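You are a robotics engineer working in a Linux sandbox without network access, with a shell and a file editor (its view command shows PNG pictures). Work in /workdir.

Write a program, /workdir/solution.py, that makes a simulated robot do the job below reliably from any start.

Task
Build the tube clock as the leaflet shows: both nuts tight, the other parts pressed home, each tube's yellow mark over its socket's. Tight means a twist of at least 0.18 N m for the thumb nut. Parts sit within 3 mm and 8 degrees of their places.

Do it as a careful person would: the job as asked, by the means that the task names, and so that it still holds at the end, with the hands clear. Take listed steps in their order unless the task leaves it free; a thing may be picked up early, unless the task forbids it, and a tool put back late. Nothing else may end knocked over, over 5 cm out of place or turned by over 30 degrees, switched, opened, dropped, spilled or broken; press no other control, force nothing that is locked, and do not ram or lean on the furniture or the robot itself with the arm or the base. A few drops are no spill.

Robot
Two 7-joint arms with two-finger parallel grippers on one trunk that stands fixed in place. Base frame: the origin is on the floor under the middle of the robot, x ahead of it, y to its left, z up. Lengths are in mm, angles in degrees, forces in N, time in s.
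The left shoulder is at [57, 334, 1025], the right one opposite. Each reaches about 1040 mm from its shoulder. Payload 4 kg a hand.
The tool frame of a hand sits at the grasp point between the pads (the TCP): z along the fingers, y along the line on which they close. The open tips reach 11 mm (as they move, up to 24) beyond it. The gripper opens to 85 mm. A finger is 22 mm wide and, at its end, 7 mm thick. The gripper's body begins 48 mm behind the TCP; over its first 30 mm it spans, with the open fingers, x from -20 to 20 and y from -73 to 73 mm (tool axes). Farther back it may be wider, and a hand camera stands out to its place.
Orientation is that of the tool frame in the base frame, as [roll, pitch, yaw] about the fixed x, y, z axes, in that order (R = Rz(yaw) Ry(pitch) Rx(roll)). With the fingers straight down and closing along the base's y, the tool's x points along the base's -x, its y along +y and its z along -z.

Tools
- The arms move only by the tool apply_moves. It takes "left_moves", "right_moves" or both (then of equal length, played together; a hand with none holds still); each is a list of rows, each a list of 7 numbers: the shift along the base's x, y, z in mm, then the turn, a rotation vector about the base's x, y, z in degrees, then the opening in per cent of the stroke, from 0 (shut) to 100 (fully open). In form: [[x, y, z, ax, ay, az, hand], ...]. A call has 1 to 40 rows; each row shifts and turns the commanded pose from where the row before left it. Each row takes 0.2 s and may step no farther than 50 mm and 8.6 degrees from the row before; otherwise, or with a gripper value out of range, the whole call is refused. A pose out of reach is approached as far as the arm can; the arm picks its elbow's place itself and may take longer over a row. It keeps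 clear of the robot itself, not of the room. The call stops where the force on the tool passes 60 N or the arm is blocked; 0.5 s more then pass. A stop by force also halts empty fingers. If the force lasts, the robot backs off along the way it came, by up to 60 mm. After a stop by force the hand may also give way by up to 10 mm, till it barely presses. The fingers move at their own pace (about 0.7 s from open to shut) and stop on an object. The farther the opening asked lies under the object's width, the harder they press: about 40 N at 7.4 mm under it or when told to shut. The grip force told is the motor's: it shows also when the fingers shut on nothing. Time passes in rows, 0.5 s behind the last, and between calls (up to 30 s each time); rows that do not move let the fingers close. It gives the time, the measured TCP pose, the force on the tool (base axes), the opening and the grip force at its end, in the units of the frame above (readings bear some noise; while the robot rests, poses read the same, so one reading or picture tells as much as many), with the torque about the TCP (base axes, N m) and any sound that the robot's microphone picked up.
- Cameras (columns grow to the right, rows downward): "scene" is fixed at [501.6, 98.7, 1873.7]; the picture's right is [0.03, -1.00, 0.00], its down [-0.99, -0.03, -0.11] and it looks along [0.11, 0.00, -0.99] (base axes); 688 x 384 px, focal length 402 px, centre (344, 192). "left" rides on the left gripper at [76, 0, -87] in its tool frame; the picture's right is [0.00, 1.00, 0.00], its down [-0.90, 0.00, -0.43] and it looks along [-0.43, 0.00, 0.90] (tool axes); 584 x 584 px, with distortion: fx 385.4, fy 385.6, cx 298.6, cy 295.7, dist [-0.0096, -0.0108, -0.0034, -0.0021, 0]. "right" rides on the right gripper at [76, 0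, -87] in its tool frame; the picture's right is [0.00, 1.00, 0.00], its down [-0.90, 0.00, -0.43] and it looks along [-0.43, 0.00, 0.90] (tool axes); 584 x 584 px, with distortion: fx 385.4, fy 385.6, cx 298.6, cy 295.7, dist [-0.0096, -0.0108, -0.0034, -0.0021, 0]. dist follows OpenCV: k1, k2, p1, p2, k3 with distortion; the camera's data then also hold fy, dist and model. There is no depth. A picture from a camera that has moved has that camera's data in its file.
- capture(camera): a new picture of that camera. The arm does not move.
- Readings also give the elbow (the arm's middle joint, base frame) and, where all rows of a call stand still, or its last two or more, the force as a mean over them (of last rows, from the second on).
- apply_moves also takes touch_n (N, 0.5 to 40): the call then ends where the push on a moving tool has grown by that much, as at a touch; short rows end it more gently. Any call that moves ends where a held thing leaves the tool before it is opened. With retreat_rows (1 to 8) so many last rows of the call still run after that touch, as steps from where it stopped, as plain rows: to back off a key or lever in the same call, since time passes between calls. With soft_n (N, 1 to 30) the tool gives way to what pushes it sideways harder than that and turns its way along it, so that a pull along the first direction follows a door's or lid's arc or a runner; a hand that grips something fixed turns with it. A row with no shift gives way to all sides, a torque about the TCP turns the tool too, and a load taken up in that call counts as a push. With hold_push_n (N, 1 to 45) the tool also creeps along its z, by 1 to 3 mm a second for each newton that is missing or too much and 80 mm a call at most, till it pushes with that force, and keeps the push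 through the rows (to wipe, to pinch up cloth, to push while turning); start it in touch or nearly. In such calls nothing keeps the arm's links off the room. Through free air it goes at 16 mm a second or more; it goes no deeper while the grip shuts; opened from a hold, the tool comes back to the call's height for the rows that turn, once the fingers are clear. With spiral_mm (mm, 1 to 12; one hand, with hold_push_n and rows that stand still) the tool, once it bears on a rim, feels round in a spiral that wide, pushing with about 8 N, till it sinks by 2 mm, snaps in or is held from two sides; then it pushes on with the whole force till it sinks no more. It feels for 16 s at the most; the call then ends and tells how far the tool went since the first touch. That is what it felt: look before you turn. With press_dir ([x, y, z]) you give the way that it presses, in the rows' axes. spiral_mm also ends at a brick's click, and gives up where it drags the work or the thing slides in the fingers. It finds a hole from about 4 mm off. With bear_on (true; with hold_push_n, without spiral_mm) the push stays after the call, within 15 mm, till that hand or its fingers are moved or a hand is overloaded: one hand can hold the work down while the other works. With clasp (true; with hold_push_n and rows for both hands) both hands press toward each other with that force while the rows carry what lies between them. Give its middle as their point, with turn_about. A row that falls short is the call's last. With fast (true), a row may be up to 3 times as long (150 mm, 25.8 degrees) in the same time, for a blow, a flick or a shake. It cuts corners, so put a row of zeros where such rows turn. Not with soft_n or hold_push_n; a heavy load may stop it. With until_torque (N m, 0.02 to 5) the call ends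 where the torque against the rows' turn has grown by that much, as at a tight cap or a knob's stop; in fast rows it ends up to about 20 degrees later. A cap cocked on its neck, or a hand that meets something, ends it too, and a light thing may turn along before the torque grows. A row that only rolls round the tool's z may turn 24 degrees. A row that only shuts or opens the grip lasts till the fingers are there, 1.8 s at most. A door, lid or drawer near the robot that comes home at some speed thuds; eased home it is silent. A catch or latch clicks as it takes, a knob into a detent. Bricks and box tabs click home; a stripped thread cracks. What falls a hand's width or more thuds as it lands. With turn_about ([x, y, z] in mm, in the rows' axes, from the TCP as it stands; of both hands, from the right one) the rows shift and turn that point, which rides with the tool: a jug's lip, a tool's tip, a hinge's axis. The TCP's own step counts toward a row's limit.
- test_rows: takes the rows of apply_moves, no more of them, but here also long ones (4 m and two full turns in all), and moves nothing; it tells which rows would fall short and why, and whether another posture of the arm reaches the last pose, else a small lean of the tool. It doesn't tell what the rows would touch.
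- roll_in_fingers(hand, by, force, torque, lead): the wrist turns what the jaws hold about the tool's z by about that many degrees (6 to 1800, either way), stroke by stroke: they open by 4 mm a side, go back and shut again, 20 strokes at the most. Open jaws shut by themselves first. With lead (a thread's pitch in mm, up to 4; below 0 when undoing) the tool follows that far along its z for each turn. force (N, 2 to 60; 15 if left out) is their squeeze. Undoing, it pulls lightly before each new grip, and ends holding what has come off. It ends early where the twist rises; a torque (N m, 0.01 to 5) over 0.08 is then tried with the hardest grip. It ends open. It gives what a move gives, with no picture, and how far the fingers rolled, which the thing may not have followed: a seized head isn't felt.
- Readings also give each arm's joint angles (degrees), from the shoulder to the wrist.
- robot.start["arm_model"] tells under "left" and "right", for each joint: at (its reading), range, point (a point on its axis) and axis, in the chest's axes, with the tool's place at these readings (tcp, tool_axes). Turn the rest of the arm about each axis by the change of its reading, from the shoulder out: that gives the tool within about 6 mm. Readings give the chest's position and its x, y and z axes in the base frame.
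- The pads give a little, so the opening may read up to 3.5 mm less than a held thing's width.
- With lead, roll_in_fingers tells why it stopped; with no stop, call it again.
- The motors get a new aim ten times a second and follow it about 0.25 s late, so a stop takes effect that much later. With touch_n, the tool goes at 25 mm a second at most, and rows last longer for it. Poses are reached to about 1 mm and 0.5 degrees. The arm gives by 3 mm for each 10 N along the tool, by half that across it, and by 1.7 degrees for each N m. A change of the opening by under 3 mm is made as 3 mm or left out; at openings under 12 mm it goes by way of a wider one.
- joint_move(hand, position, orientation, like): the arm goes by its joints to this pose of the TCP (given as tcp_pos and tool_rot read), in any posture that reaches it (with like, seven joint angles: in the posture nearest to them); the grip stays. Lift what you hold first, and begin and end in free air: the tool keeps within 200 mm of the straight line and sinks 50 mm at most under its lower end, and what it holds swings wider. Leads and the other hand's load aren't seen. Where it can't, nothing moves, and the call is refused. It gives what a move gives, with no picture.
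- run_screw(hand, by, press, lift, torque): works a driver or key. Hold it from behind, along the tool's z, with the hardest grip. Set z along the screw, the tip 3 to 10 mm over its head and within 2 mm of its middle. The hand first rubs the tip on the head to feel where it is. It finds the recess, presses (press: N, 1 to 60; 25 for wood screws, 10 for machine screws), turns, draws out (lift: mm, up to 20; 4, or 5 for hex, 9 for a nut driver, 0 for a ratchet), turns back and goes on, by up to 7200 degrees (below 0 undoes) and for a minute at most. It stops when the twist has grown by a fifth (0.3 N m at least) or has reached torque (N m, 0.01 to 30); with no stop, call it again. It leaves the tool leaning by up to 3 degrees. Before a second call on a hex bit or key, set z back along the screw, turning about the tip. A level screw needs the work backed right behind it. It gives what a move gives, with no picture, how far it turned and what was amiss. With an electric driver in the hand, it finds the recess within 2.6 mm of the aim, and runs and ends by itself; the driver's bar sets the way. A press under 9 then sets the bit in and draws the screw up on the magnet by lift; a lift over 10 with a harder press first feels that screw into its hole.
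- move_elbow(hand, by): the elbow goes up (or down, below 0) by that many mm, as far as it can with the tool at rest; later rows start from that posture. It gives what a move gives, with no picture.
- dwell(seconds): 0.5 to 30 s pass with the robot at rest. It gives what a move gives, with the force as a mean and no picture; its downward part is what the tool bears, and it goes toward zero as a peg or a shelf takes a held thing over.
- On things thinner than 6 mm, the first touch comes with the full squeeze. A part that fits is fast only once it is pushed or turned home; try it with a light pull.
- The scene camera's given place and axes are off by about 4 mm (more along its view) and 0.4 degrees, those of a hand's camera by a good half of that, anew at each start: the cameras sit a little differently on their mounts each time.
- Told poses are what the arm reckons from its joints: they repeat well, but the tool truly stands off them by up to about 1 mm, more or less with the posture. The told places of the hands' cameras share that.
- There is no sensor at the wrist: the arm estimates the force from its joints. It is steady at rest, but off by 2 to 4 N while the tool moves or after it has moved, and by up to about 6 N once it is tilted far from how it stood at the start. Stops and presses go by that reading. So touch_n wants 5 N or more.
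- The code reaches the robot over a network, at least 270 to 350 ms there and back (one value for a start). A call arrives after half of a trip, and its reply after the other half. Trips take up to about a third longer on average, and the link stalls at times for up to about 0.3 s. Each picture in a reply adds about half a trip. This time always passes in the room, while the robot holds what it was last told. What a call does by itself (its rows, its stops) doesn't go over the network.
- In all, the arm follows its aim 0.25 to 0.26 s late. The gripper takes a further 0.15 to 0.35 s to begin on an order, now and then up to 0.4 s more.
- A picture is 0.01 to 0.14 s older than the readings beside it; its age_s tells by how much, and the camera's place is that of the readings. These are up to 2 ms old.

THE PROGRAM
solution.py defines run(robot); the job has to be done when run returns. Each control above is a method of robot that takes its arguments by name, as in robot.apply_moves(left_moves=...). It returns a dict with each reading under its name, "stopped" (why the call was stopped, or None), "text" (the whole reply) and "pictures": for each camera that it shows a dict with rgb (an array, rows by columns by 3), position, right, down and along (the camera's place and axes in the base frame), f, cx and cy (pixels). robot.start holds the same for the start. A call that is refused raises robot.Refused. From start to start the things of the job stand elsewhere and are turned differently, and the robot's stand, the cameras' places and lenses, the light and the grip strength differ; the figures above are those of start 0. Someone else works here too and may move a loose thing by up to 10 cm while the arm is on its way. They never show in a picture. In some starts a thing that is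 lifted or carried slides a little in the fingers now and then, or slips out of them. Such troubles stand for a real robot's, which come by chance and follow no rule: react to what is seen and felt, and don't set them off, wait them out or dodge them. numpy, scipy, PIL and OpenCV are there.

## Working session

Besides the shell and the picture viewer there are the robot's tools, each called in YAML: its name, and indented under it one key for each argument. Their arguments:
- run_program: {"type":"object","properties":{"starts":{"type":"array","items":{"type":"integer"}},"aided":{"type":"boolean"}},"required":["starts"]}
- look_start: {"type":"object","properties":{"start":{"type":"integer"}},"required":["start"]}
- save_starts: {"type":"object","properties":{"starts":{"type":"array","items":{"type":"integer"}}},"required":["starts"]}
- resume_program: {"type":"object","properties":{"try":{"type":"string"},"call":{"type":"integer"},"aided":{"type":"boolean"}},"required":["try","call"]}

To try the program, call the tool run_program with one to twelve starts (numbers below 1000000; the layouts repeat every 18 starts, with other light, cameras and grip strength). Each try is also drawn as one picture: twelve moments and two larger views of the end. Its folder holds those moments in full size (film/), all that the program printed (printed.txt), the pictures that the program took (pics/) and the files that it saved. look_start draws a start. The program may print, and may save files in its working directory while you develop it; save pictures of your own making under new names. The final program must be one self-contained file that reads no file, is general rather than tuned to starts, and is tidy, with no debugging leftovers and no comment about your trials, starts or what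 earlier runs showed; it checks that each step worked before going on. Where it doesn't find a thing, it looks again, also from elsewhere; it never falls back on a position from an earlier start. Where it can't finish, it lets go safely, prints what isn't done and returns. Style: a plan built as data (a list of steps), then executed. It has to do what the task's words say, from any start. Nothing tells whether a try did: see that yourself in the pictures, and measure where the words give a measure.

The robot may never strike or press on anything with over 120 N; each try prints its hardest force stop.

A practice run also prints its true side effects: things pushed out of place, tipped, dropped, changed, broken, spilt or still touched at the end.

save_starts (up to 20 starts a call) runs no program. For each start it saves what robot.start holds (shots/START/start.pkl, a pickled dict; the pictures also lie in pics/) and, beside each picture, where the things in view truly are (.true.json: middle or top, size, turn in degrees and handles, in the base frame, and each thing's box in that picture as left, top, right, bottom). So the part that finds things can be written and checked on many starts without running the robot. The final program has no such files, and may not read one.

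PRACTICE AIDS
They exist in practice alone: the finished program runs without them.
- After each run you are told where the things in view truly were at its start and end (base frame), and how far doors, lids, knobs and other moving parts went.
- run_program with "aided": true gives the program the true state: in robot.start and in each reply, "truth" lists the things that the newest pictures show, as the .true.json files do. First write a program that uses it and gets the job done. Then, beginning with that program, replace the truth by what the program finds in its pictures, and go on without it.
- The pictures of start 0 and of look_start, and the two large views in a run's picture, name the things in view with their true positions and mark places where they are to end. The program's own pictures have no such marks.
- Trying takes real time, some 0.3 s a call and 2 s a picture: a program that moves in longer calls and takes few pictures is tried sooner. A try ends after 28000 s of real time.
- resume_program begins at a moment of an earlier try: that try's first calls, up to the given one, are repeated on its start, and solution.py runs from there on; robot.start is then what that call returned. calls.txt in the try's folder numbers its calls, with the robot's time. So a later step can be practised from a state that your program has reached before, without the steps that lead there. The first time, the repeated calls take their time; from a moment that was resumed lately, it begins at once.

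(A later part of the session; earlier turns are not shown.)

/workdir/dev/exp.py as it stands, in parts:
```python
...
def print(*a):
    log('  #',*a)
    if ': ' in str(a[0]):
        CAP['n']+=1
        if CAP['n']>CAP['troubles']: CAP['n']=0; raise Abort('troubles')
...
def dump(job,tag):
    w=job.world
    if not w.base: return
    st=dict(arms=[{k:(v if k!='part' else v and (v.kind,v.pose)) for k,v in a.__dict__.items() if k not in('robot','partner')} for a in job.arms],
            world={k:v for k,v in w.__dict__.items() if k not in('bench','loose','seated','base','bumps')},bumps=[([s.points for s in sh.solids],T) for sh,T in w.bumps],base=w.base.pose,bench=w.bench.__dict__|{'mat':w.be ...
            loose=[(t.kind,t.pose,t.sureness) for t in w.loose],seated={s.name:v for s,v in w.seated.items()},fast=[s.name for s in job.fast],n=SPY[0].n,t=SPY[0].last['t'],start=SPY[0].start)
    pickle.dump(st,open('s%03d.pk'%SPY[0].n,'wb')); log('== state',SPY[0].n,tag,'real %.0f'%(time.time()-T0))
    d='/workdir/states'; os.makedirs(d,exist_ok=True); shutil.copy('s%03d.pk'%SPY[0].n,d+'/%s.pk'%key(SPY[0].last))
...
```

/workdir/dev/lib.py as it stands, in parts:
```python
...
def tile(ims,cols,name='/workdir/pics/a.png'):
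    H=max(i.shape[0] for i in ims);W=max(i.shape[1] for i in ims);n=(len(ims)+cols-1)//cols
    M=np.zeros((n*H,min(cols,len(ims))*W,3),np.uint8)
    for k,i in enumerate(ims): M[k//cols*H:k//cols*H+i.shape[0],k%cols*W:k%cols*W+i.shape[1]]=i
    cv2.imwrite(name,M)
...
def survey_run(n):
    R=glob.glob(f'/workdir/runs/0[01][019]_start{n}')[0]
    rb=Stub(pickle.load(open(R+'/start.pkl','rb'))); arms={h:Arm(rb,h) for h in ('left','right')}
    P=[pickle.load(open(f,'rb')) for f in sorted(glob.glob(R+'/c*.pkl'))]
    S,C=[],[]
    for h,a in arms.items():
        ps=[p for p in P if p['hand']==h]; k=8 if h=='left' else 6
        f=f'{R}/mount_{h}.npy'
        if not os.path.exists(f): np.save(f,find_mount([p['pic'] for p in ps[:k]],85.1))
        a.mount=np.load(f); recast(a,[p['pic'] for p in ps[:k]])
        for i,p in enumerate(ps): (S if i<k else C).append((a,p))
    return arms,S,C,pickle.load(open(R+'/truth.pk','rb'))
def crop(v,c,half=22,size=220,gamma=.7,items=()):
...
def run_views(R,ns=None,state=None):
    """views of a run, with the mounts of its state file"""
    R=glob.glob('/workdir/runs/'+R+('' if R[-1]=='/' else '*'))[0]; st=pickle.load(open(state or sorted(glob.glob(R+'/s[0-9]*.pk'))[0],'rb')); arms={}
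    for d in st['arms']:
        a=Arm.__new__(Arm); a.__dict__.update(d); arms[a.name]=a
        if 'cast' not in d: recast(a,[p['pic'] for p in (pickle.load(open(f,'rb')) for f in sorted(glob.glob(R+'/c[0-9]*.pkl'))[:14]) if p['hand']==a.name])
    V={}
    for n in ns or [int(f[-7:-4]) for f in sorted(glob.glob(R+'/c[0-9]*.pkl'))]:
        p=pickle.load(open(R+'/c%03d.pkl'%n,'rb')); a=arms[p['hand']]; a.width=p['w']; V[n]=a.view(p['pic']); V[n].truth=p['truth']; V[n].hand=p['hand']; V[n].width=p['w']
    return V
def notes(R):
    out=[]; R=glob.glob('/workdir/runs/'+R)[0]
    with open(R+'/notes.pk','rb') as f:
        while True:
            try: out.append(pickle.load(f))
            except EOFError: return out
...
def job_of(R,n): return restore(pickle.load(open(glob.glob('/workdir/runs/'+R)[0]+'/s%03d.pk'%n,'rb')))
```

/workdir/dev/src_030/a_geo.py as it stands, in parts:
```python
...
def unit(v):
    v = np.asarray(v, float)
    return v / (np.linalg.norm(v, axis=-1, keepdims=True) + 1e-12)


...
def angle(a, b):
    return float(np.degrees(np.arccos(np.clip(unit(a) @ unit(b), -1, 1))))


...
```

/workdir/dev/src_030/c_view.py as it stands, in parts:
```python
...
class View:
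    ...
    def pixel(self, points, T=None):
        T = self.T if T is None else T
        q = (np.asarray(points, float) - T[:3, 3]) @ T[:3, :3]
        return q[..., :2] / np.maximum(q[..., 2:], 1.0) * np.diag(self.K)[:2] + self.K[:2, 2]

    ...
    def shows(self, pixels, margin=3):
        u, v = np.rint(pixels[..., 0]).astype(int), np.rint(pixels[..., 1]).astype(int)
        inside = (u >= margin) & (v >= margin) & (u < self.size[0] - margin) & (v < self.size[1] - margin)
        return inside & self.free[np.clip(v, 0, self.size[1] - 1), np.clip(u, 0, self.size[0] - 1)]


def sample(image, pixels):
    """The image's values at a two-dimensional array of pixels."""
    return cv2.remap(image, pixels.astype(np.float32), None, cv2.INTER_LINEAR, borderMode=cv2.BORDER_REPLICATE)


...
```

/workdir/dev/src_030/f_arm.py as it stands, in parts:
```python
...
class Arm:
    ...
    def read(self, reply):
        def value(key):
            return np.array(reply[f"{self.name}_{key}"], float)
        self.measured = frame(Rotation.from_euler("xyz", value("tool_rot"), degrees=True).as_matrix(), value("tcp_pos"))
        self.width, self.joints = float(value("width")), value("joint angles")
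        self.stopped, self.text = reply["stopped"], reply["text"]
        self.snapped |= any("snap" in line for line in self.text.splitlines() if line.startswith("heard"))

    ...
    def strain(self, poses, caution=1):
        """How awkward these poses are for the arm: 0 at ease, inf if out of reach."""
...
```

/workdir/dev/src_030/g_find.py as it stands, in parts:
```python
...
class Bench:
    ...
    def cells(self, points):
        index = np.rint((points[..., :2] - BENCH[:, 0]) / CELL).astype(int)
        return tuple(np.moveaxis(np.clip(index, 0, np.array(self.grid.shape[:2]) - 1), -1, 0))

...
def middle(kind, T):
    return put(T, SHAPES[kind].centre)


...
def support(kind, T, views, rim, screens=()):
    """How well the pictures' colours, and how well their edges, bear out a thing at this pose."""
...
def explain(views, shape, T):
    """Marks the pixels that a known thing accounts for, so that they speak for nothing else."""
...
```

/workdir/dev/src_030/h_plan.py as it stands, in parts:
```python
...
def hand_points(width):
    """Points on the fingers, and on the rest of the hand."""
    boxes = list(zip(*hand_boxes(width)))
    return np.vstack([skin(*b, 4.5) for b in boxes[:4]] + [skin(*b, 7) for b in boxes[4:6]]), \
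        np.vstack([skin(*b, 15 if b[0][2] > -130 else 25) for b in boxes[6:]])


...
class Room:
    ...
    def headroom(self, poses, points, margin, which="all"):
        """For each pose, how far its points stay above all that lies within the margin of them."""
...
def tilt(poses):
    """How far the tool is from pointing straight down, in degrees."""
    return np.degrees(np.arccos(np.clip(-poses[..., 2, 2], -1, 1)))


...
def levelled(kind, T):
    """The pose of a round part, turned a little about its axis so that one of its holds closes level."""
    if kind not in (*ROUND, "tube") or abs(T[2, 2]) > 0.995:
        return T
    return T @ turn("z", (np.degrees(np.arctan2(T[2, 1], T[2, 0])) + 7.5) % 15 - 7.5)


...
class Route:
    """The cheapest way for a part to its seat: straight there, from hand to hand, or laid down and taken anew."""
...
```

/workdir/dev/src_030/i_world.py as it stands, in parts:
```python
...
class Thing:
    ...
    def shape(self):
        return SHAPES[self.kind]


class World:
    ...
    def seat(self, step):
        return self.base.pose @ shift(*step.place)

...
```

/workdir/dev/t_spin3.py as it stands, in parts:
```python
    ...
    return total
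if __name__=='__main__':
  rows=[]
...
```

View /workdir/pics/a.png

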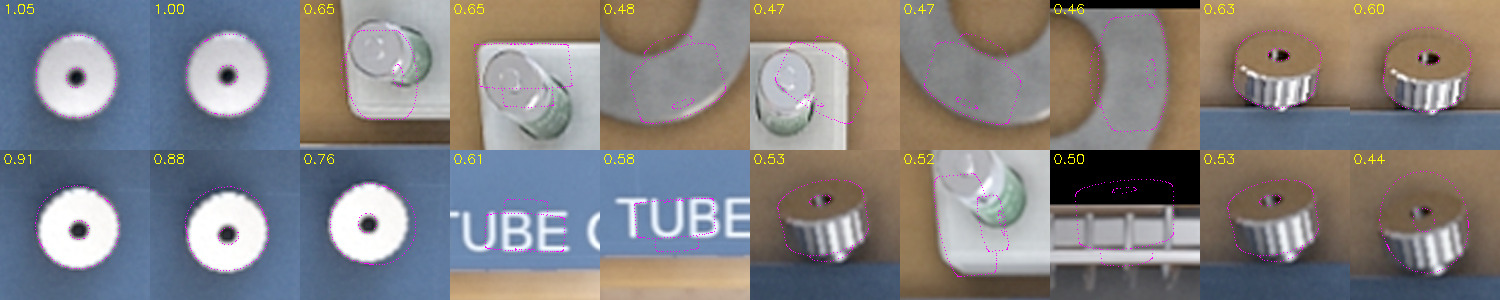

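```bash
cd /workdir; cat > /tmp/t8.py <<'E'
exec(open('/workdir/dev/lib.py').read())
job=job_of('030_start44',586); w=job.world; st=PLAN[-1]
t=[t for t in w.loose if t.kind=='tube'][0]; print(t.pose,w.base.pose[:3,3])
room=w.room(t); r=Route(job.arms,'tube',w.seat(st),w.room(step=st)); H=r.holds; poses=levelled('tube',t.pose)@H.tools
for a in job.arms:
    s=a.strain(poses); ok=np.isfinite(s)&(tilt(poses)<62); print(a.name,ok.sum(),(tilt(poses)<62).sum(), np.isfinite(r.onward[a]).sum())
    for wd in np.unique(H.widths):
        k=np.flatnonzero(ok&(H.widths==wd))
        if not len(k): continue
        f,b=hand_points(round(min(wd+6,85))); tips=hand_points(round(wd))[0]; f=np.vstack([f,tips[tips[:,2]>5]])
        h=np.array([room.headroom(poses[k],p,m,wh) for p,m,wh in ((f,0,'known'),(f,2,'known'),(b,3,'known'),(f,2,'all'),(b,7,'all'))]).T
        for j in np.argsort(-np.minimum(np.minimum(h[:,0],h[:,2]),2)+tilt(poses[k])/1e4)[:2]: print('    w',wd,'n',len(k),'tilt %.0f'%tilt(poses[k[j]]),'flaw %.1f'%H.flaws[k[j]],h[j].round(1),poses[k[j]][:3,3],r.onward[a][k[j]])
V=run_views('030_start44/',[588,590]); m=middle('tube',t.pose)
im=cv2.applyColorMap(np.clip((room.maps['all']-745)*2,0,255).astype(np.uint8),cv2.COLORMAP_JET); i,j=w.bench.cells(m); im[i,j]=255
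tile([crop(v,m,90,450,items=[(t.shape,t.pose)]) for v in V.values()]+[cv2.resize(im[i-75:i+75,j-75:j+75],None,fx=3,fy=3,interpolation=0)[::-1,::-1]],3)
E
python3 /tmp/t8.py; cat dev/src/f_arm.py
```

```text
[[  0.99  -0.02  -0.13 757.91]
 [ -0.13  -0.02  -0.99 127.6 ]
 [  0.01   1.    -0.02 774.24]
 [  0.     0.     0.     1.  ]] [663.66  50.21 762.03]
left 804 2416 2924
    w 11.0 n 6 tilt 1 flaw 3.5 [  6.2   6.2 -13.8   6.2 -13.8] [758.77 134.19 792.42] inf
    w 11.0 n 6 tilt 1 flaw 3.5 [  6.2   6.2 -13.8   6.2 -13.8] [758.77 134.19 792.42] inf
    w 18.0 n 424 tilt 14 flaw 0.9 [  5.5   5.5 -14.6   5.5 -14.6] [754.17  98.76 793.45] inf
    w 18.0 n 424 tilt 14 flaw 0.9 [  5.5   5.5 -14.6   5.5 -14.6] [754.17  98.76 793.45] inf
    w 20.2 n 366 tilt 15 flaw 8.8 [  2.1 -10.1 -16.4 -10.1 -22.3] [748.99 114.62 800.74] 22.244444444462225
    w 20.2 n 366 tilt 15 flaw 8.8 [  2.1 -10.1 -16.4 -10.1 -22.3] [748.99 114.62 800.74] 22.244444444456892
    w 70.0 n 8 tilt 15 flaw 3.0 [ 4.   4.  -4.4  4.  -4.4] [750.26  93.08 785.28] 16.444444444462228
    w 70.0 n 8 tilt 15 flaw 3.0 [ 2.1  2.1 -6.3  2.1 -6.3] [750.78  93.05 783.35] inf
right 478 2416 3328
    w 18.0 n 266 tilt 31 flaw 1.0 [  2.9   2.9 -23.1   2.9 -27.3] [752.17  83.4  791.1 ] inf
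    w 18.0 n 266 tilt 31 flaw 1.0 [  2.9   2.9 -23.1   2.9 -27.3] [752.17  83.4  791.1 ] inf
    w 20.2 n 200 tilt 22 flaw 0.0 [ -1.4 -12.8 -30.7 -12.8 -39.7] [751.68 114.34 790.67] inf
    w 20.2 n 200 tilt 22 flaw 0.0 [ -1.4 -12.8 -30.7 -12.8 -39.7] [751.68 114.34 790.67] inf
    w 70.0 n 12 tilt 30 flaw 3.0 [-15.9 -21.4 -32.2 -21.4 -33.8] [747.36  93.48 784.07] 16.111111111120223
    w 70.0 n 12 tilt 30 flaw 3.0 [-17.6 -23.1 -34.  -23.1 -35.5] [748.35  93.39 782.34] 16.111111111120223
# ---------------------------------------------------------------- the arms

UPPER_ARM, FOREARM, WRIST_TO_TCP = 420.8, 314.3, 309.5
SWIVEL, SWIVEL_RANGE, EASY_JOINTS = np.radians(35), np.radians((-35, 70)), np.array([180, 180, 180, 180, 120, 180, 180])
ROW_MM, ROW_DEGREES, ROWS_A_CALL, SWING_LEVEL = 45.0, 8.0, 40, 1000.0


class Trouble(Exception):
    """A step didn't go as it should."""


def signed_angle(a, b, axis):
    return np.degrees(np.arctan2((np.cross(a, b) * axis).sum(-1), (a * b).sum(-1)))


def between(A, B, step=ROW_MM, winding=0):
    """Poses from A (left out) to B: the tool's z swings the short way, and its roll makes so many more turns."""
    axis = np.cross(A[:3, 2], B[:3, 2])
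    axis = axis if np.linalg.norm(axis) > 1e-6 else A[:3, 0]
    swing = angle(A[:3, 2], B[:3, 2])
    roll = signed_angle((turn(axis, swing) @ A)[:3, 0], B[:3, 0], B[:3, 2]) + 360 * winding
    way = B[:3, 3] - A[:3, 3]
    n = int(np.ceil(max(1, np.linalg.norm(way) / step, np.hypot(swing, roll) / ROW_DEGREES)))
    return [frame((turn(axis, s * swing) @ A @ turn("z", s * roll))[:3, :3], A[:3, 3] + s * way)
            for s in np.arange(1, n + 1) / n]


class Arm:
    """One arm with its gripper and camera. Its poses are in the frame that both arms share."""

    def __init__(self, robot, name):
        self.robot, self.name, self.side = robot, name, 1 if name == "left" else -1
        self.model = {key: np.array(value) for key, value in robot.start["arm_model"][name].items()}
        self.chest = np.array(robot.start["chest position"])
        self.shoulder = self.chest + self.model["point"][0] * (1, 1, 0)
        self.limits = np.clip(self.model["range"].T, -EASY_JOINTS, EASY_JOINTS).T
        self.berth = shift(420, self.side * 480, 1060) @ downward()
        self.mount, self.cast, self.opening, self.partner, self.balked = MOUNT, np.ones(3), STROKE, None, []
        self.part, self.grasp, self.held, self.flaw, self.snapped = None, None, 0.0, 0.0, False
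        self.read(robot.start)
        self.pose = self.measured

    def read(self, reply):
        def value(key):
            return np.array(reply[f"{self.name}_{key}"], float)
        self.measured = frame(Rotation.from_euler("xyz", value("tool_rot"), degrees=True).as_matrix(), value("tcp_pos"))
        self.width, self.joints = float(value("width")), value("joint angles")
        self.stopped, self.text = reply["stopped"], reply["text"]
        self.snapped |= any("snap" in line for line in self.text.splitlines() if line.startswith("heard"))

    def call(self, control, **arguments):
        try:
            reply = getattr(self.robot, control)(**arguments)
        except self.robot.Refused as refusal:
            raise Trouble(f"the {self.name} arm refused a move: {refusal}") from refusal
        self.read(reply)
        self.partner.read(reply)
        return reply

    def parked(self):
        return small(gap(self.pose, self.berth), 20, 20)

    def pose_at(self, joints):
        """The tool's pose at these joint angles."""
        T = shift(*self.chest)
        for point, axis, by in zip(self.model["point"], self.model["axis"], joints - self.model["at"]):
            T = T @ shift(*point) @ turn(axis, by) @ shift(*-point)
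        return T @ frame(self.model["tool_axes"].T, self.model["tcp"])

    def skeleton(self, poses, straightest=False):
        """The elbow's and the wrist's places, with the elbow as it usually is or where it leaves the wrist least bent."""
        wrist = poses[..., :3, 3] - WRIST_TO_TCP * poses[..., :3, 2]
        span = np.linalg.norm(wrist - self.shoulder, axis=-1, keepdims=True)
        ahead = (wrist - self.shoulder) / span
        foot = (UPPER_ARM ** 2 - FOREARM ** 2 + span ** 2) / (2 * span)
        up = unit(UP - ahead[..., 2:] * ahead)
        out, swivel = self.side * np.cross(up, ahead), SWIVEL
        if straightest:
            swivel = np.clip(np.arctan2(*(-(poses[..., :3, 2] * way).sum(-1, keepdims=True) for way in (out, up))), *SWIVEL_RANGE)
        radius = np.sqrt(np.maximum(UPPER_ARM ** 2 - foot ** 2, 1))
        return self.shoulder + foot * ahead + radius * (np.cos(swivel) * up + np.sin(swivel) * out), wrist

    def posture(self, poses):
        """The joint angles for these poses, and the reach (mm) that is left."""
        elbow, wrist = self.skeleton(poses)
        links = [UP, unit(elbow - self.shoulder), unit(wrist - elbow), poses[..., :3, 2]]
        hinges = [np.array([0, 1.0, 0])] + [unit(np.cross(a, b)) for a, b in zip(links, links[1:])]
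        hinges.append(-poses[..., :3, 1])
        joints = []
        for k, link in enumerate(links):
            joints.append(signed_angle(hinges[k], hinges[k + 1], link) * (self.side if k else -self.side))
            if k < 3:
                joints.append(signed_angle(link, links[k + 1], hinges[k + 1]))
        return np.stack(joints, -1), UPPER_ARM + FOREARM - np.linalg.norm(wrist - self.shoulder, axis=-1)

    def strain(self, poses, caution=1):
        """How awkward these poses are for the arm: 0 at ease, inf if out of reach."""
        (joints, spare), (elbow, wrist) = self.posture(poses), self.skeleton(poses, True)
        bend = np.degrees(np.arccos(np.clip((unit(wrist - elbow) * poses[..., :3, 2]).sum(-1), -1, 1)))
        room = np.minimum(joints - self.limits[:, 0], self.limits[:, 1] - joints)
        least = np.minimum(np.minimum(room[..., :6].min(-1), bend - 8), spare)
        strain = np.maximum(1 - least / (30 * caution), 0) + 2 * np.maximum(1 - room[..., 6] / (30 * caution), 0)
        for T in self.balked:
            strain += 4 * (np.linalg.norm((poses - T) / (0.45, 0.45, 0.45, 250), axis=(-2, -1)) < 1)
        return np.where(least < 4, np.inf, strain + 2 * np.maximum(7 - least, 0))

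    def within_reach(self, T):
        """The pose, tilted if it bends the wrist too far, and drawn towards the shoulder if it lies too far out."""
        for _ in range(12):
            elbow, wrist = self.skeleton(T)
            if angle(wrist - elbow, T[:3, 2]) < self.limits[5, 1] - 9:
                break
            T = nudged(T, np.r_[0, 0, 0, 2 * unit(np.cross(T[:3, 2], wrist - elbow))])
        way = self.shoulder - put(T, (0, 0, -WRIST_TO_TCP))
        return shift(*unit(way) * max(np.linalg.norm(way) + 7 - UPPER_ARM - FOREARM, 0)) @ T

    def wound(self, A, B, step=ROW_MM):
        """The poses from A to B, rolling the way that keeps the last joint off its stops."""
        def worst(poses):
            rolls = np.unwrap(self.posture(np.array([A, *poses]))[0][:, 6], period=360)
            return np.abs(rolls - 360 * np.round((rolls[0] - self.joints[6]) / 360))[-1]
        return min((between(A, B, step, winding) for winding in (0, -1, 1)), key=worst)

    def rows(self, poses):
        return [[*map(float, gap(A, B)), self.opening / STROKE * 100] for A, B in zip([self.pose, *poses], poses)]

    def follow(self, poses, **options):
        """Moves through the poses; tells whether the tool got to the last one."""
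        for first in range(0, len(poses), ROWS_A_CALL):
            some = poses[first:first + ROWS_A_CALL]
            self.call("apply_moves", **{self.name + "_moves": self.rows(some)}, **options)
            arrived = not self.stopped and "out of reach" not in self.text and small(gap(self.measured, some[-1]), 15, 10)
            self.pose = some[-1] if arrived else self.measured
            if not arrived:
                return False
        return True

    def go(self, goal, step=ROW_MM, **options):
        return self.follow(between(self.pose, goal, step), **options)

    def stay(self, rows=1, **options):
        self.follow([self.pose] * rows, **options)
        if options:
            self.pose = self.measured

    def grip(self, opening):
        self.opening = float(np.clip(opening, 0, STROKE))
        self.stay()

    def command(self, control, **arguments):
        reply = self.call(control, hand=self.name, **arguments)
        self.pose = self.measured
        return reply

    def swing(self, goal):
        """Goes by the joints to the goal, in the arm's usual posture; in stages if it can't be done at once."""
        def move(T, like):
            self.command("joint_move", position=T[:3, 3].tolist(), like=like.tolist(),
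                         orientation=Rotation.from_matrix(T[:3, :3]).as_euler("xyz", degrees=True).tolist())
        usual = self.posture(goal)[0]
        try:
            move(goal, usual)
        except Trouble:
            for joints in np.linspace(self.joints, usual, 9)[1:-1]:
                with contextlib.suppress(Trouble):
                    move(self.within_reach(raised(self.pose_at(joints), SWING_LEVEL)), joints)
            move(goal, usual)

    def picture(self):
        return self.robot.capture(camera=self.name)["pictures"][self.name]

    def calibrate(self, pictures):
        """Finds the camera's seat on the hand and its colour cast from pictures of the bench."""
        self.mount = find_mount(pictures, self.width)
        slacks = (0.7, 0.17, 0.2), (0.5, 0.1, 0.12), (0.35, 0.08, 0.1)
        self.cast = np.median([colour_gain(self.view(picture).bench, np.ones(3), slacks) for picture in pictures], 0)

    def view(self, picture):
        view = View(picture)
        view.tool = view.told @ inv(MOUNT)
        view.T = view.tool @ self.mount
        view.free = ~view.covered(hand_shape(self.width), view.tool)
        floor = view.on_level(lattice(*[np.arange(4, n, 8) for n in view.size[::-1]])[:, ::-1], MAT_Z)
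        bench = view.free[4::8, 4::8].ravel() & (np.abs(floor[:, :2] - (750, 0)) < (280, 650)).all(1)
        view.bench = view.smooth[4::8, 4::8].reshape(-1, 3)[bench]
        view.colours = colour_bins(view.smooth * colour_gain(view.bench, self.cast))
        view.colours[[0, -1]] = view.colours[:, [0, -1]] = -1
        view.bins = np.where(view.free, view.colours, -1)
        return view

    def look(self):
        view = self.view(self.picture())
        self.pose = view.tool
        return view
```

View /workdir/pics/a.png

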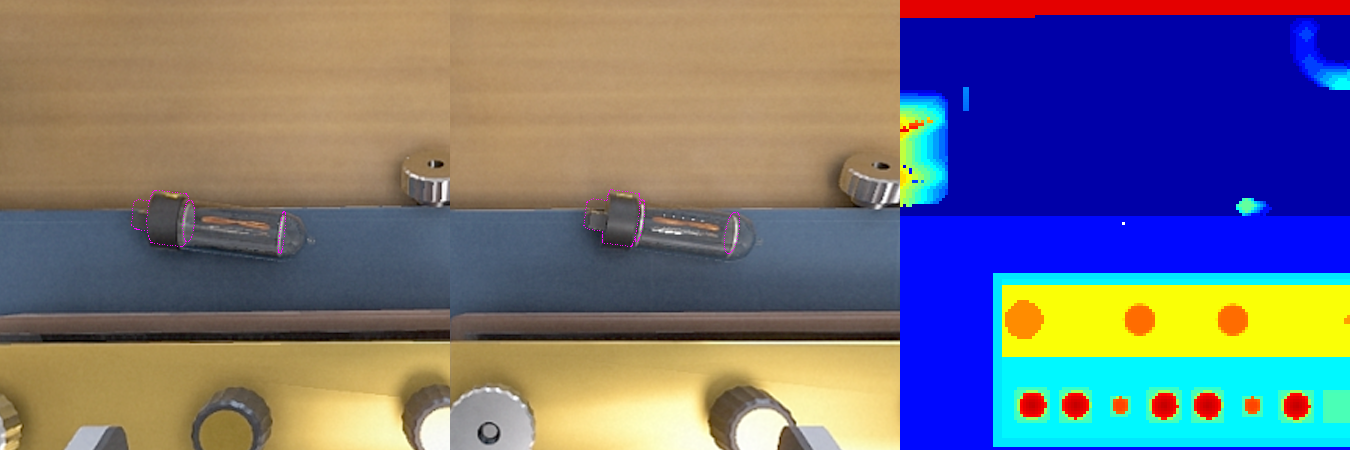

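```bash
cd /workdir; for k in 1 2 3 4 5; do awk -v a="state.*tube $k" '$0~a{on=1;print;next} on&&/^  pick/{printf "%s/%s/%s ",$2,$5,$7;next} on{print "";exit}' runs/030_start44/log.txt; done; grep -c "w 70.0" runs/02[5-9]*/log.txt runs/030*/log.txt | grep -v ":0"; grep -h -A3 "apply . touch_n=8.* w 8[0-9]" runs/02[5-9]*/log.txt runs/030*/log.txt | cut -c1-130 | head -30; cat /tmp/ed.py
```

```text
== state 359 tube 1 real 1808
4.3/14/20.2 4.8/0/20.2 8.7/17/18.0 4.8/1/20.2 inf// 8.3/16/18.0 
== state 400 tube 2 real 1992
6.1/15/20.2 9.1/17/18.0 5.3/1/20.2 inf// 9.1/16/18.0 
== state 441 tube 3 real 2122
4.6/0/20.2 8.8/17/18.0 inf// 8.4/16/18.0 
== state 486 tube 4 real 2325
5.0/2/20.2 inf// 9.1/16/18.0 
== state 527 tube 5 real 2512
inf// 8.4/16/18.0 
runs/025_start1/log.txt:2
runs/026_start13/log.txt:9
runs/026_start15/log.txt:9
runs/026_start18/log.txt:2
runs/026_start27/log.txt:1
runs/029_start17/log.txt:1
runs/029_start4/log.txt:3
runs/029_start6/log.txt:23
runs/029_start7/log.txt:2
runs/030_start37/log.txt:2
runs/030_start40/log.txt:12
runs/030_start41/log.txt:6
runs/030_start43/log.txt:2
runs/030_start46/log.txt:7
runs/030_start50/log.txt:1
686 apply l touch_n=8 [647.8, 265.3, 785.0] F [0.3, -2.0, 0.6] M [0.33, -0.06, 0.19] w 85.2 0 J [-49, 73, 33, 58, 69] t 2015
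687 apply l [647.6, 265.2, 785.2] F [0.4, -1.8, 0.6] w 70.0 30 J [-49, 73, 33, 58, 69] t 2018
688 apply l [647.4, 265.1, 814.9] F [-0.8, -1.0, -2.1] w 70.0 31 J [-50, 72, 32, 61, 69] t 2019
  grasp [689] [ 0.1 -0.  -0.3 -1.3  5.3 -0. ] 0.81 err [-0.3 -1.   0.7] tilt 89/89 yaw -86.0/-82 0s
--
523 apply r touch_n=8 [572.8, 144.7, 783.4] F [0.6, -2.4, 1.2] M [0.27, 0.2, 0.48] w 85.1 0 J [-49, 51, 63, 73, 92] t 1548
524 apply r [572.6, 144.7, 784.3] F [0.5, -2.1, 1.4] w 70.0 29 J [-49, 51, 63, 73, 92] t 1550
525 apply r [571.7, 144.9, 814.2] F [-0.5, -0.3, -0.1] w 70.0 28 J [-49, 50, 62, 76, 93] t 1551
  grasp [526] [ 0.1 -0.1 -0.  -0.1  0.   0.2] 0.6 err [ 1.4 -0.2  1.3] tilt 92/90 yaw -26.0/-14 0s
--
582 apply l touch_n=8 [591.7, 373.7, 782.7] F [-0.5, 1.3, 1.9] M [-0.11, 0.18, 0.16] w 85.1 0 J [-12, 104, 19, 20, -14] t 1671
583 apply l [591.4, 373.9, 782.8] F [-0.4, 1.4, 2.0] w 70.0 28 J [-12, 104, 19, 20, -14] t 1673
584 apply l [592.0, 374.2, 812.8] F [-0.3, 2.0, -0.5] w 70.0 29 J [-13, 103, 18, 25, -12] t 1675
  grasp [585] [ 0.2  0.  -0.1 -0.4 -2.5 -0.2] 0.64 err [ 0.1 -1.2 -0.1] tilt 91/89 yaw -170.0/178 0s
--
595 apply l touch_n=8 [660.8, 161.4, 783.8] F [-0.6, 1.1, 0.7] M [-0.02, -0.02, 0.12] w 85.2 0 J [18, 65, -18, 60, -78] t 1681
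596 apply l [660.9, 161.2, 784.8] F [-0.7, 1.1, 0.8] w 70.0 40 J [18, 65, -18, 60, -78] t 1683
597 apply l [661.2, 161.3, 814.5] F [-0.3, 1.0, -0.3] w 70.0 40 J [19, 63, -17, 64, -78] t 1685
  grasp [598] [ 0.1  0.  -0.1  0.3 -0.   0.1] 0.63 err [0.3 0.1 0.2] tilt 91/90 yaw -115.0/-136 0s
--
537 apply l touch_n=8 [821.3, 188.4, 782.3] F [-0.2, -1.1, 0.9] M [0.05, -0.22, 0.07] w 85.3 0 J [33, 32, -4, 64, -69] t 1458
538 apply l [821.4, 188.7, 783.3] F [-0.8, -1.1, 2.8] w 64.3 37 J [33, 32, -4, 64, -69] t 1460
539 apply l [821.2, 188.5, 782.1] F [-0.9, -1.7, 0.8] w 84.7 0 J [33, 32, -4, 64, -69] t 1461
540 apply l [821.9, 188.5, 807.6] F [-0.3, -2.4, -0.5] w 84.7 0 J [33, 31, -4, 66, -68] t 1463
--
802 apply l touch_n=8 [650.3, 345.4, 784.1] F [1.7, 1.8, 0.8] M [-0.28, 0.06, 0.04] w 84.8 0 J [-17, 47, 15, 84, -8] t 1832
803 apply l [650.9, 345.8, 785.3] F [1.1, 2.2, 2.3] w 70.0 37 J [-17, 47, 15, 83, -8] t 1834
804 apply l [650.1, 345.9, 815.4] F [1.3, 1.9, -1.9] w 70.0 37 J [-17, 46, 14, 86, -8] t 1835
  grasp [805] [-0.4  0.1 -0.5  0.4 -1.3 -0.5] 0.74 err [ 0.2  0.  -0.1] tilt 92/91 yaw -174.0/-175 0s
import re
def sub(f,a,b,n=1):
    p='/workdir/dev/src/'+f; s=open(p).read()
    assert s.count(a)==n,(f,s.count(a),a[:70]); open(p,'w').write(s.replace(a,b))
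```

```bash
cd /workdir; cat dev/src/0_head.py dev/src/c_view.py; sed -n 1,200p dev/src/a_geo.py | grep -E "^def |^[A-Z]"; grep -E "^def |^class |    def |^[A-Z]" dev/src/b_shapes.py; ls runs | tr '\n' ' '
```

```text
import collections
import contextlib
import copy
import functools
import itertools
import re

import cv2
import numpy as np
from scipy import ndimage
from scipy.spatial import ConvexHull
from scipy.spatial.transform import Rotation

# ---------------------------------------------------------------- pictures

class View:
    """A picture with its distortion taken out, and the pose of its camera."""

    def __init__(self, picture, pose=None):
        self.K = np.array([[picture["f"], 0, picture["cx"]],
                           [0, picture.get("fy", picture["f"]), picture["cy"]], [0, 0, 1.0]])
        self.rgb = np.ascontiguousarray(picture["rgb"])
        self.size = self.rgb.shape[1::-1]
        if picture.get("dist") is not None:
            maps = cv2.initUndistortRectifyMap(self.K, np.array(picture["dist"], float), None, self.K,
                                               self.size, cv2.CV_32FC1)
            self.rgb = cv2.remap(self.rgb, *maps, cv2.INTER_CUBIC, borderMode=cv2.BORDER_REPLICATE)
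        u, _, vt = np.linalg.svd(np.array([picture["right"], picture["down"], picture["along"]]).T)
        self.told = frame(u @ vt, picture["position"])
        self.T = self.told if pose is None else pose
        self.free, self.screens = np.ones(self.rgb.shape[:2], bool), []
        self.smooth = cv2.GaussianBlur(self.rgb.astype(np.float32), (0, 0), 0.6)

    @property
    def eye(self):
        return self.T[:3, 3]

    def pixel(self, points, T=None):
        T = self.T if T is None else T
        q = (np.asarray(points, float) - T[:3, 3]) @ T[:3, :3]
        return q[..., :2] / np.maximum(q[..., 2:], 1.0) * np.diag(self.K)[:2] + self.K[:2, 2]

    def rays(self, pixels):
        q = (np.asarray(pixels, float) - self.K[:2, 2]) / np.diag(self.K)[:2]
        return unit(np.concatenate([q, np.ones(q.shape[:-1] + (1,))], -1) @ self.T[:3, :3].T)

    def on_level(self, pixels, z):
        d = self.rays(pixels)
        return self.eye + d * ((z - self.eye[2]) / np.minimum(d[..., 2:], -1e-3))

    def covered(self, shape, T):
        """The pixels that this shape takes up."""
        mask = np.zeros(self.size[::-1], np.uint8)
        for solid in shape.solids:
            points = put(T, solid.points)
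            if ((points - self.eye) @ self.T[:3, 2]).min() > 3:
                cv2.fillConvexPoly(mask, cv2.convexHull(np.rint(self.pixel(points)).astype(np.int32)), 1)
        return mask > 0

    def screen(self, shape, T, point):
        """Leaves out the pixels of those small solids of the shape that stand in front of the point."""
        sight = unit((point - self.eye) * (1, 1, 0))
        front = [solid for solid in shape.solids if solid.radius < 90 and (put(T, solid.centre) - point) @ sight < -6]
        if front:
            self.free &= ~self.covered(Shape(front), T)
            self.bins[~self.free] = -1

    def shows(self, pixels, margin=3):
        u, v = np.rint(pixels[..., 0]).astype(int), np.rint(pixels[..., 1]).astype(int)
        inside = (u >= margin) & (v >= margin) & (u < self.size[0] - margin) & (v < self.size[1] - margin)
        return inside & self.free[np.clip(v, 0, self.size[1] - 1), np.clip(u, 0, self.size[0] - 1)]


def sample(image, pixels):
    """The image's values at a two-dimensional array of pixels."""
    return cv2.remap(image, pixels.astype(np.float32), None, cv2.INTER_LINEAR, borderMode=cv2.BORDER_REPLICATE)


def edge_matches(view, points, along, reach):
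    """Near each projected edge point, the picture's own edge: its pixel, the normal and a weight."""
    uv = view.pixel(points)
    tangent = view.pixel(points + 0.5 * along) - uv
    keep = view.shows(uv, reach + 2) & (np.linalg.norm(tangent, axis=1) > 0.1)
    points, uv, tangent = points[keep], uv[keep], unit(tangent[keep])
    if not len(uv):
        return points, uv, uv, np.zeros(0)
    normal = tangent[:, ::-1] * [1, -1]
    steps = np.arange(-reach - 1, reach + 1.01, 0.5)
    across = uv[:, None] + steps[:, None] * normal[:, None]
    profile = sum(sample(view.smooth, across + s * tangent[:, None]) for s in (-1.2, 0, 1.2)) / 3
    slope = np.linalg.norm(profile[:, 2:] - profile[:, :-2], axis=2)
    inner, steps = slope[:, 1:-1], steps[2:-2]
    peak = (inner >= slope[:, :-2]) & (inner > slope[:, 2:])
    merit = peak * np.sqrt(inner) * np.exp(-0.5 * (steps / (0.7 * reach)) ** 2)
    k, n = merit.argmax(1), np.arange(len(uv))
    a, b, c = slope[n, k], slope[n, k + 1], slope[n, k + 2]
    offset = steps[k] + 0.25 * np.clip((a - c) / np.minimum(a - 2 * b + c, -1e-6), -2, 2)
    weight = np.clip((b - 4) / 16, 0, 1) * peak[n, k]
    return points, uv + offset[:, None] * normal, normal, weight

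UP = np.array([0.0, 0.0, 1.0])
def unit(v):
def frame(R=None, p=(0, 0, 0)):
def shift(x=0.0, y=0.0, z=0.0):
def turn(axis, degrees):
def raised(T, level):
def inv(T):
def put(T, points):
def rotvec(R):
def nudged(T, step):
def gap(A, B):
def small(step, mm, degrees):
def angle(a, b):
def heading(T):
def axes_zy(z, y):
def lattice(*axes):
SEE_THROUGH = ("clear", "smoke")
class Solid:
    def __init__(self, points, colour, edges=True):
    def moved(self, T, edges):
    def entry(self, origins, directions):
    def distance(self, points):
def box(x, y, z, colour, edges=True):
def lathe(profile, colour, at=(0, 0), sides=24, edges=True, phase=0.0):
class Shape:
    def __init__(self, solids):
    def blocks(self, points, eye):
    def outline(self, eye, spacing):
def hidden(points, eye, screens):
002_start0 003_start0 004_start0 006_start0 007_start0 008_start0 009_start18 009_start19 010_start20 010_start21 010_start22 010_start23 010_start24 010_start25 010_start26 010_start27 010_start28 010_start29 010_start30 010_start31 011_start32 011_start33 011_start34 011_start35 012_start14 013_start14 014_start14 015_start14 016_start14 017_start0 017_start1 017_start11 017_start12 017_start16 017_start17 017_start2 017_start4 017_start5 017_start6 017_start7 017_start9 018_start24 018_start6 019_start1 019_start2 019_start4 020_start1 021_start1 022_start1 023_start1 024_start1 025_start1 025_start2 025_start4 026_start10 026_start11 026_start13 026_start14 026_start15 026_start18 026_start22 026_start23 026_start27 026_start3 026_start6 026_start8 027_start10 027_start5 027_start7 028_start10 029_start1 029_start12 029_start16 029_start17 029_start2 029_start3 029_start4 029_start6 029_start7 030_start37 030_start40 030_start41 030_start43 030_start44 030_start46 030_start47 030_start49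 030_start50 
```

```bash
cd /workdir; cat > dev/t_feat.py <<'E'
exec(open('/workdir/dev/lib.py').read())
exec(open('/workdir/dev/hall.py').read())
def cases(R,kinds):
    states=sorted(int(f[-6:-3]) for f in glob.glob('/workdir/runs/'+R+'/s[0-9]*.pk')); shots=sorted(int(f[-7:-4]) for f in glob.glob('/workdir/runs/'+R+'/c[0-9]*.pkl')); last=None
    for nt in notes(R):
        if nt[1]!='locate' or nt[2] not in kinds: continue
        shot,_,kind,g,T,s,radius,nv=nt; k=max(x for x in states if x<shot)
        if k!=last: job=job_of(R,k); last=k
        ns=[n for n in shots if n<=shot][-nv:]
        yield job,ns,kind,g,T,s,radius
if __name__=='__main__':
  out=[]
  for R in sys.argv[2:]:
    try:
      for job,ns,kind,g,T,s,radius in cases(R,('tube','nut')):
        V=run_views(R+'/',ns[-1:]); v=V[ns[-1]]; w=job.world; m=middle(kind,T)
        ts=[t for t in v.truth if kind in t['name']]; t=min(ts,key=lambda t:np.linalg.norm(t['centre']-m)) if ts else None
        e=np.linalg.norm(t['centre']-m) if t else 999; et=abs(t['tilt']-angle(T[:3,2],UP)) if t else 99
        raw=support(kind,T,[v],0.3); x=copy.copy(v); x.bins=v.bins.copy()
        for th in (w.base,*w.loose):
            if not(th.kind==kind and np.linalg.norm(middle(kind,th.pose)-middle(kind,g))<15): explain([x],th.shape,th.pose)
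        out.append(dict(R=R,n=ns[-1],kind=kind,s=s,e=e,et=et,tilt=angle(T[:3,2],UP),raw=raw,ex=support(kind,T,[x],2.5),h=hallmark(kind,T,[v]),radius=radius,T=T))
    except Exception as ex: print(R,repr(ex))
  pickle.dump(out,open(sys.argv[1],'wb'))
E
cat > dev/hall.py <<'E'
def hallmark(kind, T, views):
    """How clearly the pictures show the dark bore of a nut, or the two white discs of a tube, at this pose (0 to 1)."""
    def shades(view, points):
        uv = view.pixel(put(T, points))
        return np.log(sample(view.smooth, uv).mean(-1) + 10) if view.shows(uv).mean() > 0.8 else np.full(uv.shape[:2], np.nan)

    def arcs(radii, zs, angles):
        return np.array([[(r * np.cos(a), r * np.sin(a), z) for a in np.radians(angles)] for r in radii for z in zs])
    found = []
    for view in views:
        eye = put(inv(T), view.eye)
        if kind == "nut" and abs(unit(eye)[2]) > 0.3:
            z = [15 * (eye[2] > 0)]
            face, bore = shades(view, arcs((5, 6), z, ALL_ROUND)), shades(view, arcs((0.8, 1.6, 2.4), z, ALL_ROUND))
            found.append(np.percentile(face, 10) - np.percentile(bore, 25))
        for z in (21, 57) if kind == "tube" else ():
            near = np.degrees(np.arctan2(eye[1], eye[0])) + np.arange(-45, 46, 10)
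            rim = shades(view, arcs([7.9], z + np.arange(-1, 1.1, 0.5), near)).max(0)
            beside = shades(view, arcs([7.9], z - np.sign(eye[2] - z) * np.array([2.5, 3.5]), near)).mean(0)
            found.append(np.percentile(rim - beside, 30))
    found = np.array(found)[np.isfinite(found)]
    return found
E
A=$(cd runs; ls -d 026_* 029_*); B=$(cd runs; ls -d 030_* 027_* 025_*); (time python3 dev/t_feat.py /tmp/f1.pk $A) 2>&1 | tail -8 & (time python3 dev/t_feat.py /tmp/f2.pk $B) 2>&1 | tail -8; wait
```

```text
real	0m29.:00s
user	0m26.800s
sys	0m1.561s
026_start22 FileNotFoundError(2, 'No such file or directory')
026_start6 FileNotFoundError(2, 'No such file or directory')

real	0m35.196s
user	0m33.570s
sys	0m1.738s
```

```bash
cd /workdir; cat > /tmp/pl.py <<'E'
import pickle,numpy as np,cv2
D=pickle.load(open('/tmp/f1.pk','rb'))+pickle.load(open('/tmp/f2.pk','rb'))
def plot(ds,fx,fy,xr,yr,name):
    im=np.full((380,480,3),255,np.uint8)
    for g in np.arange(-1,2,0.25):
        x=int((g-xr[0])/(xr[1]-xr[0])*480); y=380-int((g-yr[0])/(yr[1]-yr[0])*380); cv2.line(im,(x,0),(x,380),(225,)*3); cv2.line(im,(0,y),(480,y),(225,)*3); cv2.putText(im,'%.2f'%g,(x,375),0,.35,(0,0,0)); cv2.putText(im,'%.2f'%g,(0,y),0,.35,(0,0,0))
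    for d in ds:
        c=(0,160,0) if d['e']<4 and d['et']<10 else (0,0,255) if d['e']>12 else (255,120,0)
        cv2.circle(im,(int((fx(d)-xr[0])/(xr[1]-xr[0])*480),380-int((fy(d)-yr[0])/(yr[1]-yr[0])*380)),2 if c[1]==160 else 3,c,-1)
    cv2.putText(im,name,(60,15),0,.5,(0,0,0)); return im
H=lambda d: np.mean(np.clip(d['h'],-0.2,0.6)) if len(d['h']) else -0.2
rows=[]
for k in('tube','nut'):
    ds=[d for d in D if d['kind']==k]; print(k,len(ds),sum(d['e']>12 for d in ds))
    rows.append(np.hstack([plot(ds,lambda d:d['s'],H,(0,1.3),(-.3,.8),k+' merit / hallmark'),plot(ds,lambda d:d['raw'][0],lambda d:d['raw'][1],(-.2,1),(0,1),'raw colour / edges'),plot(ds,lambda d:d['ex'][0],lambda d:d['raw'][1],(-.2,1),(0,1),'explained colour / edges')]))
cv2.imwrite('/workdir/pics/a.png',np.vstack(rows))
E
python3 /tmp/pl.py
```

```text
tube 388 18
nut 257 26
```

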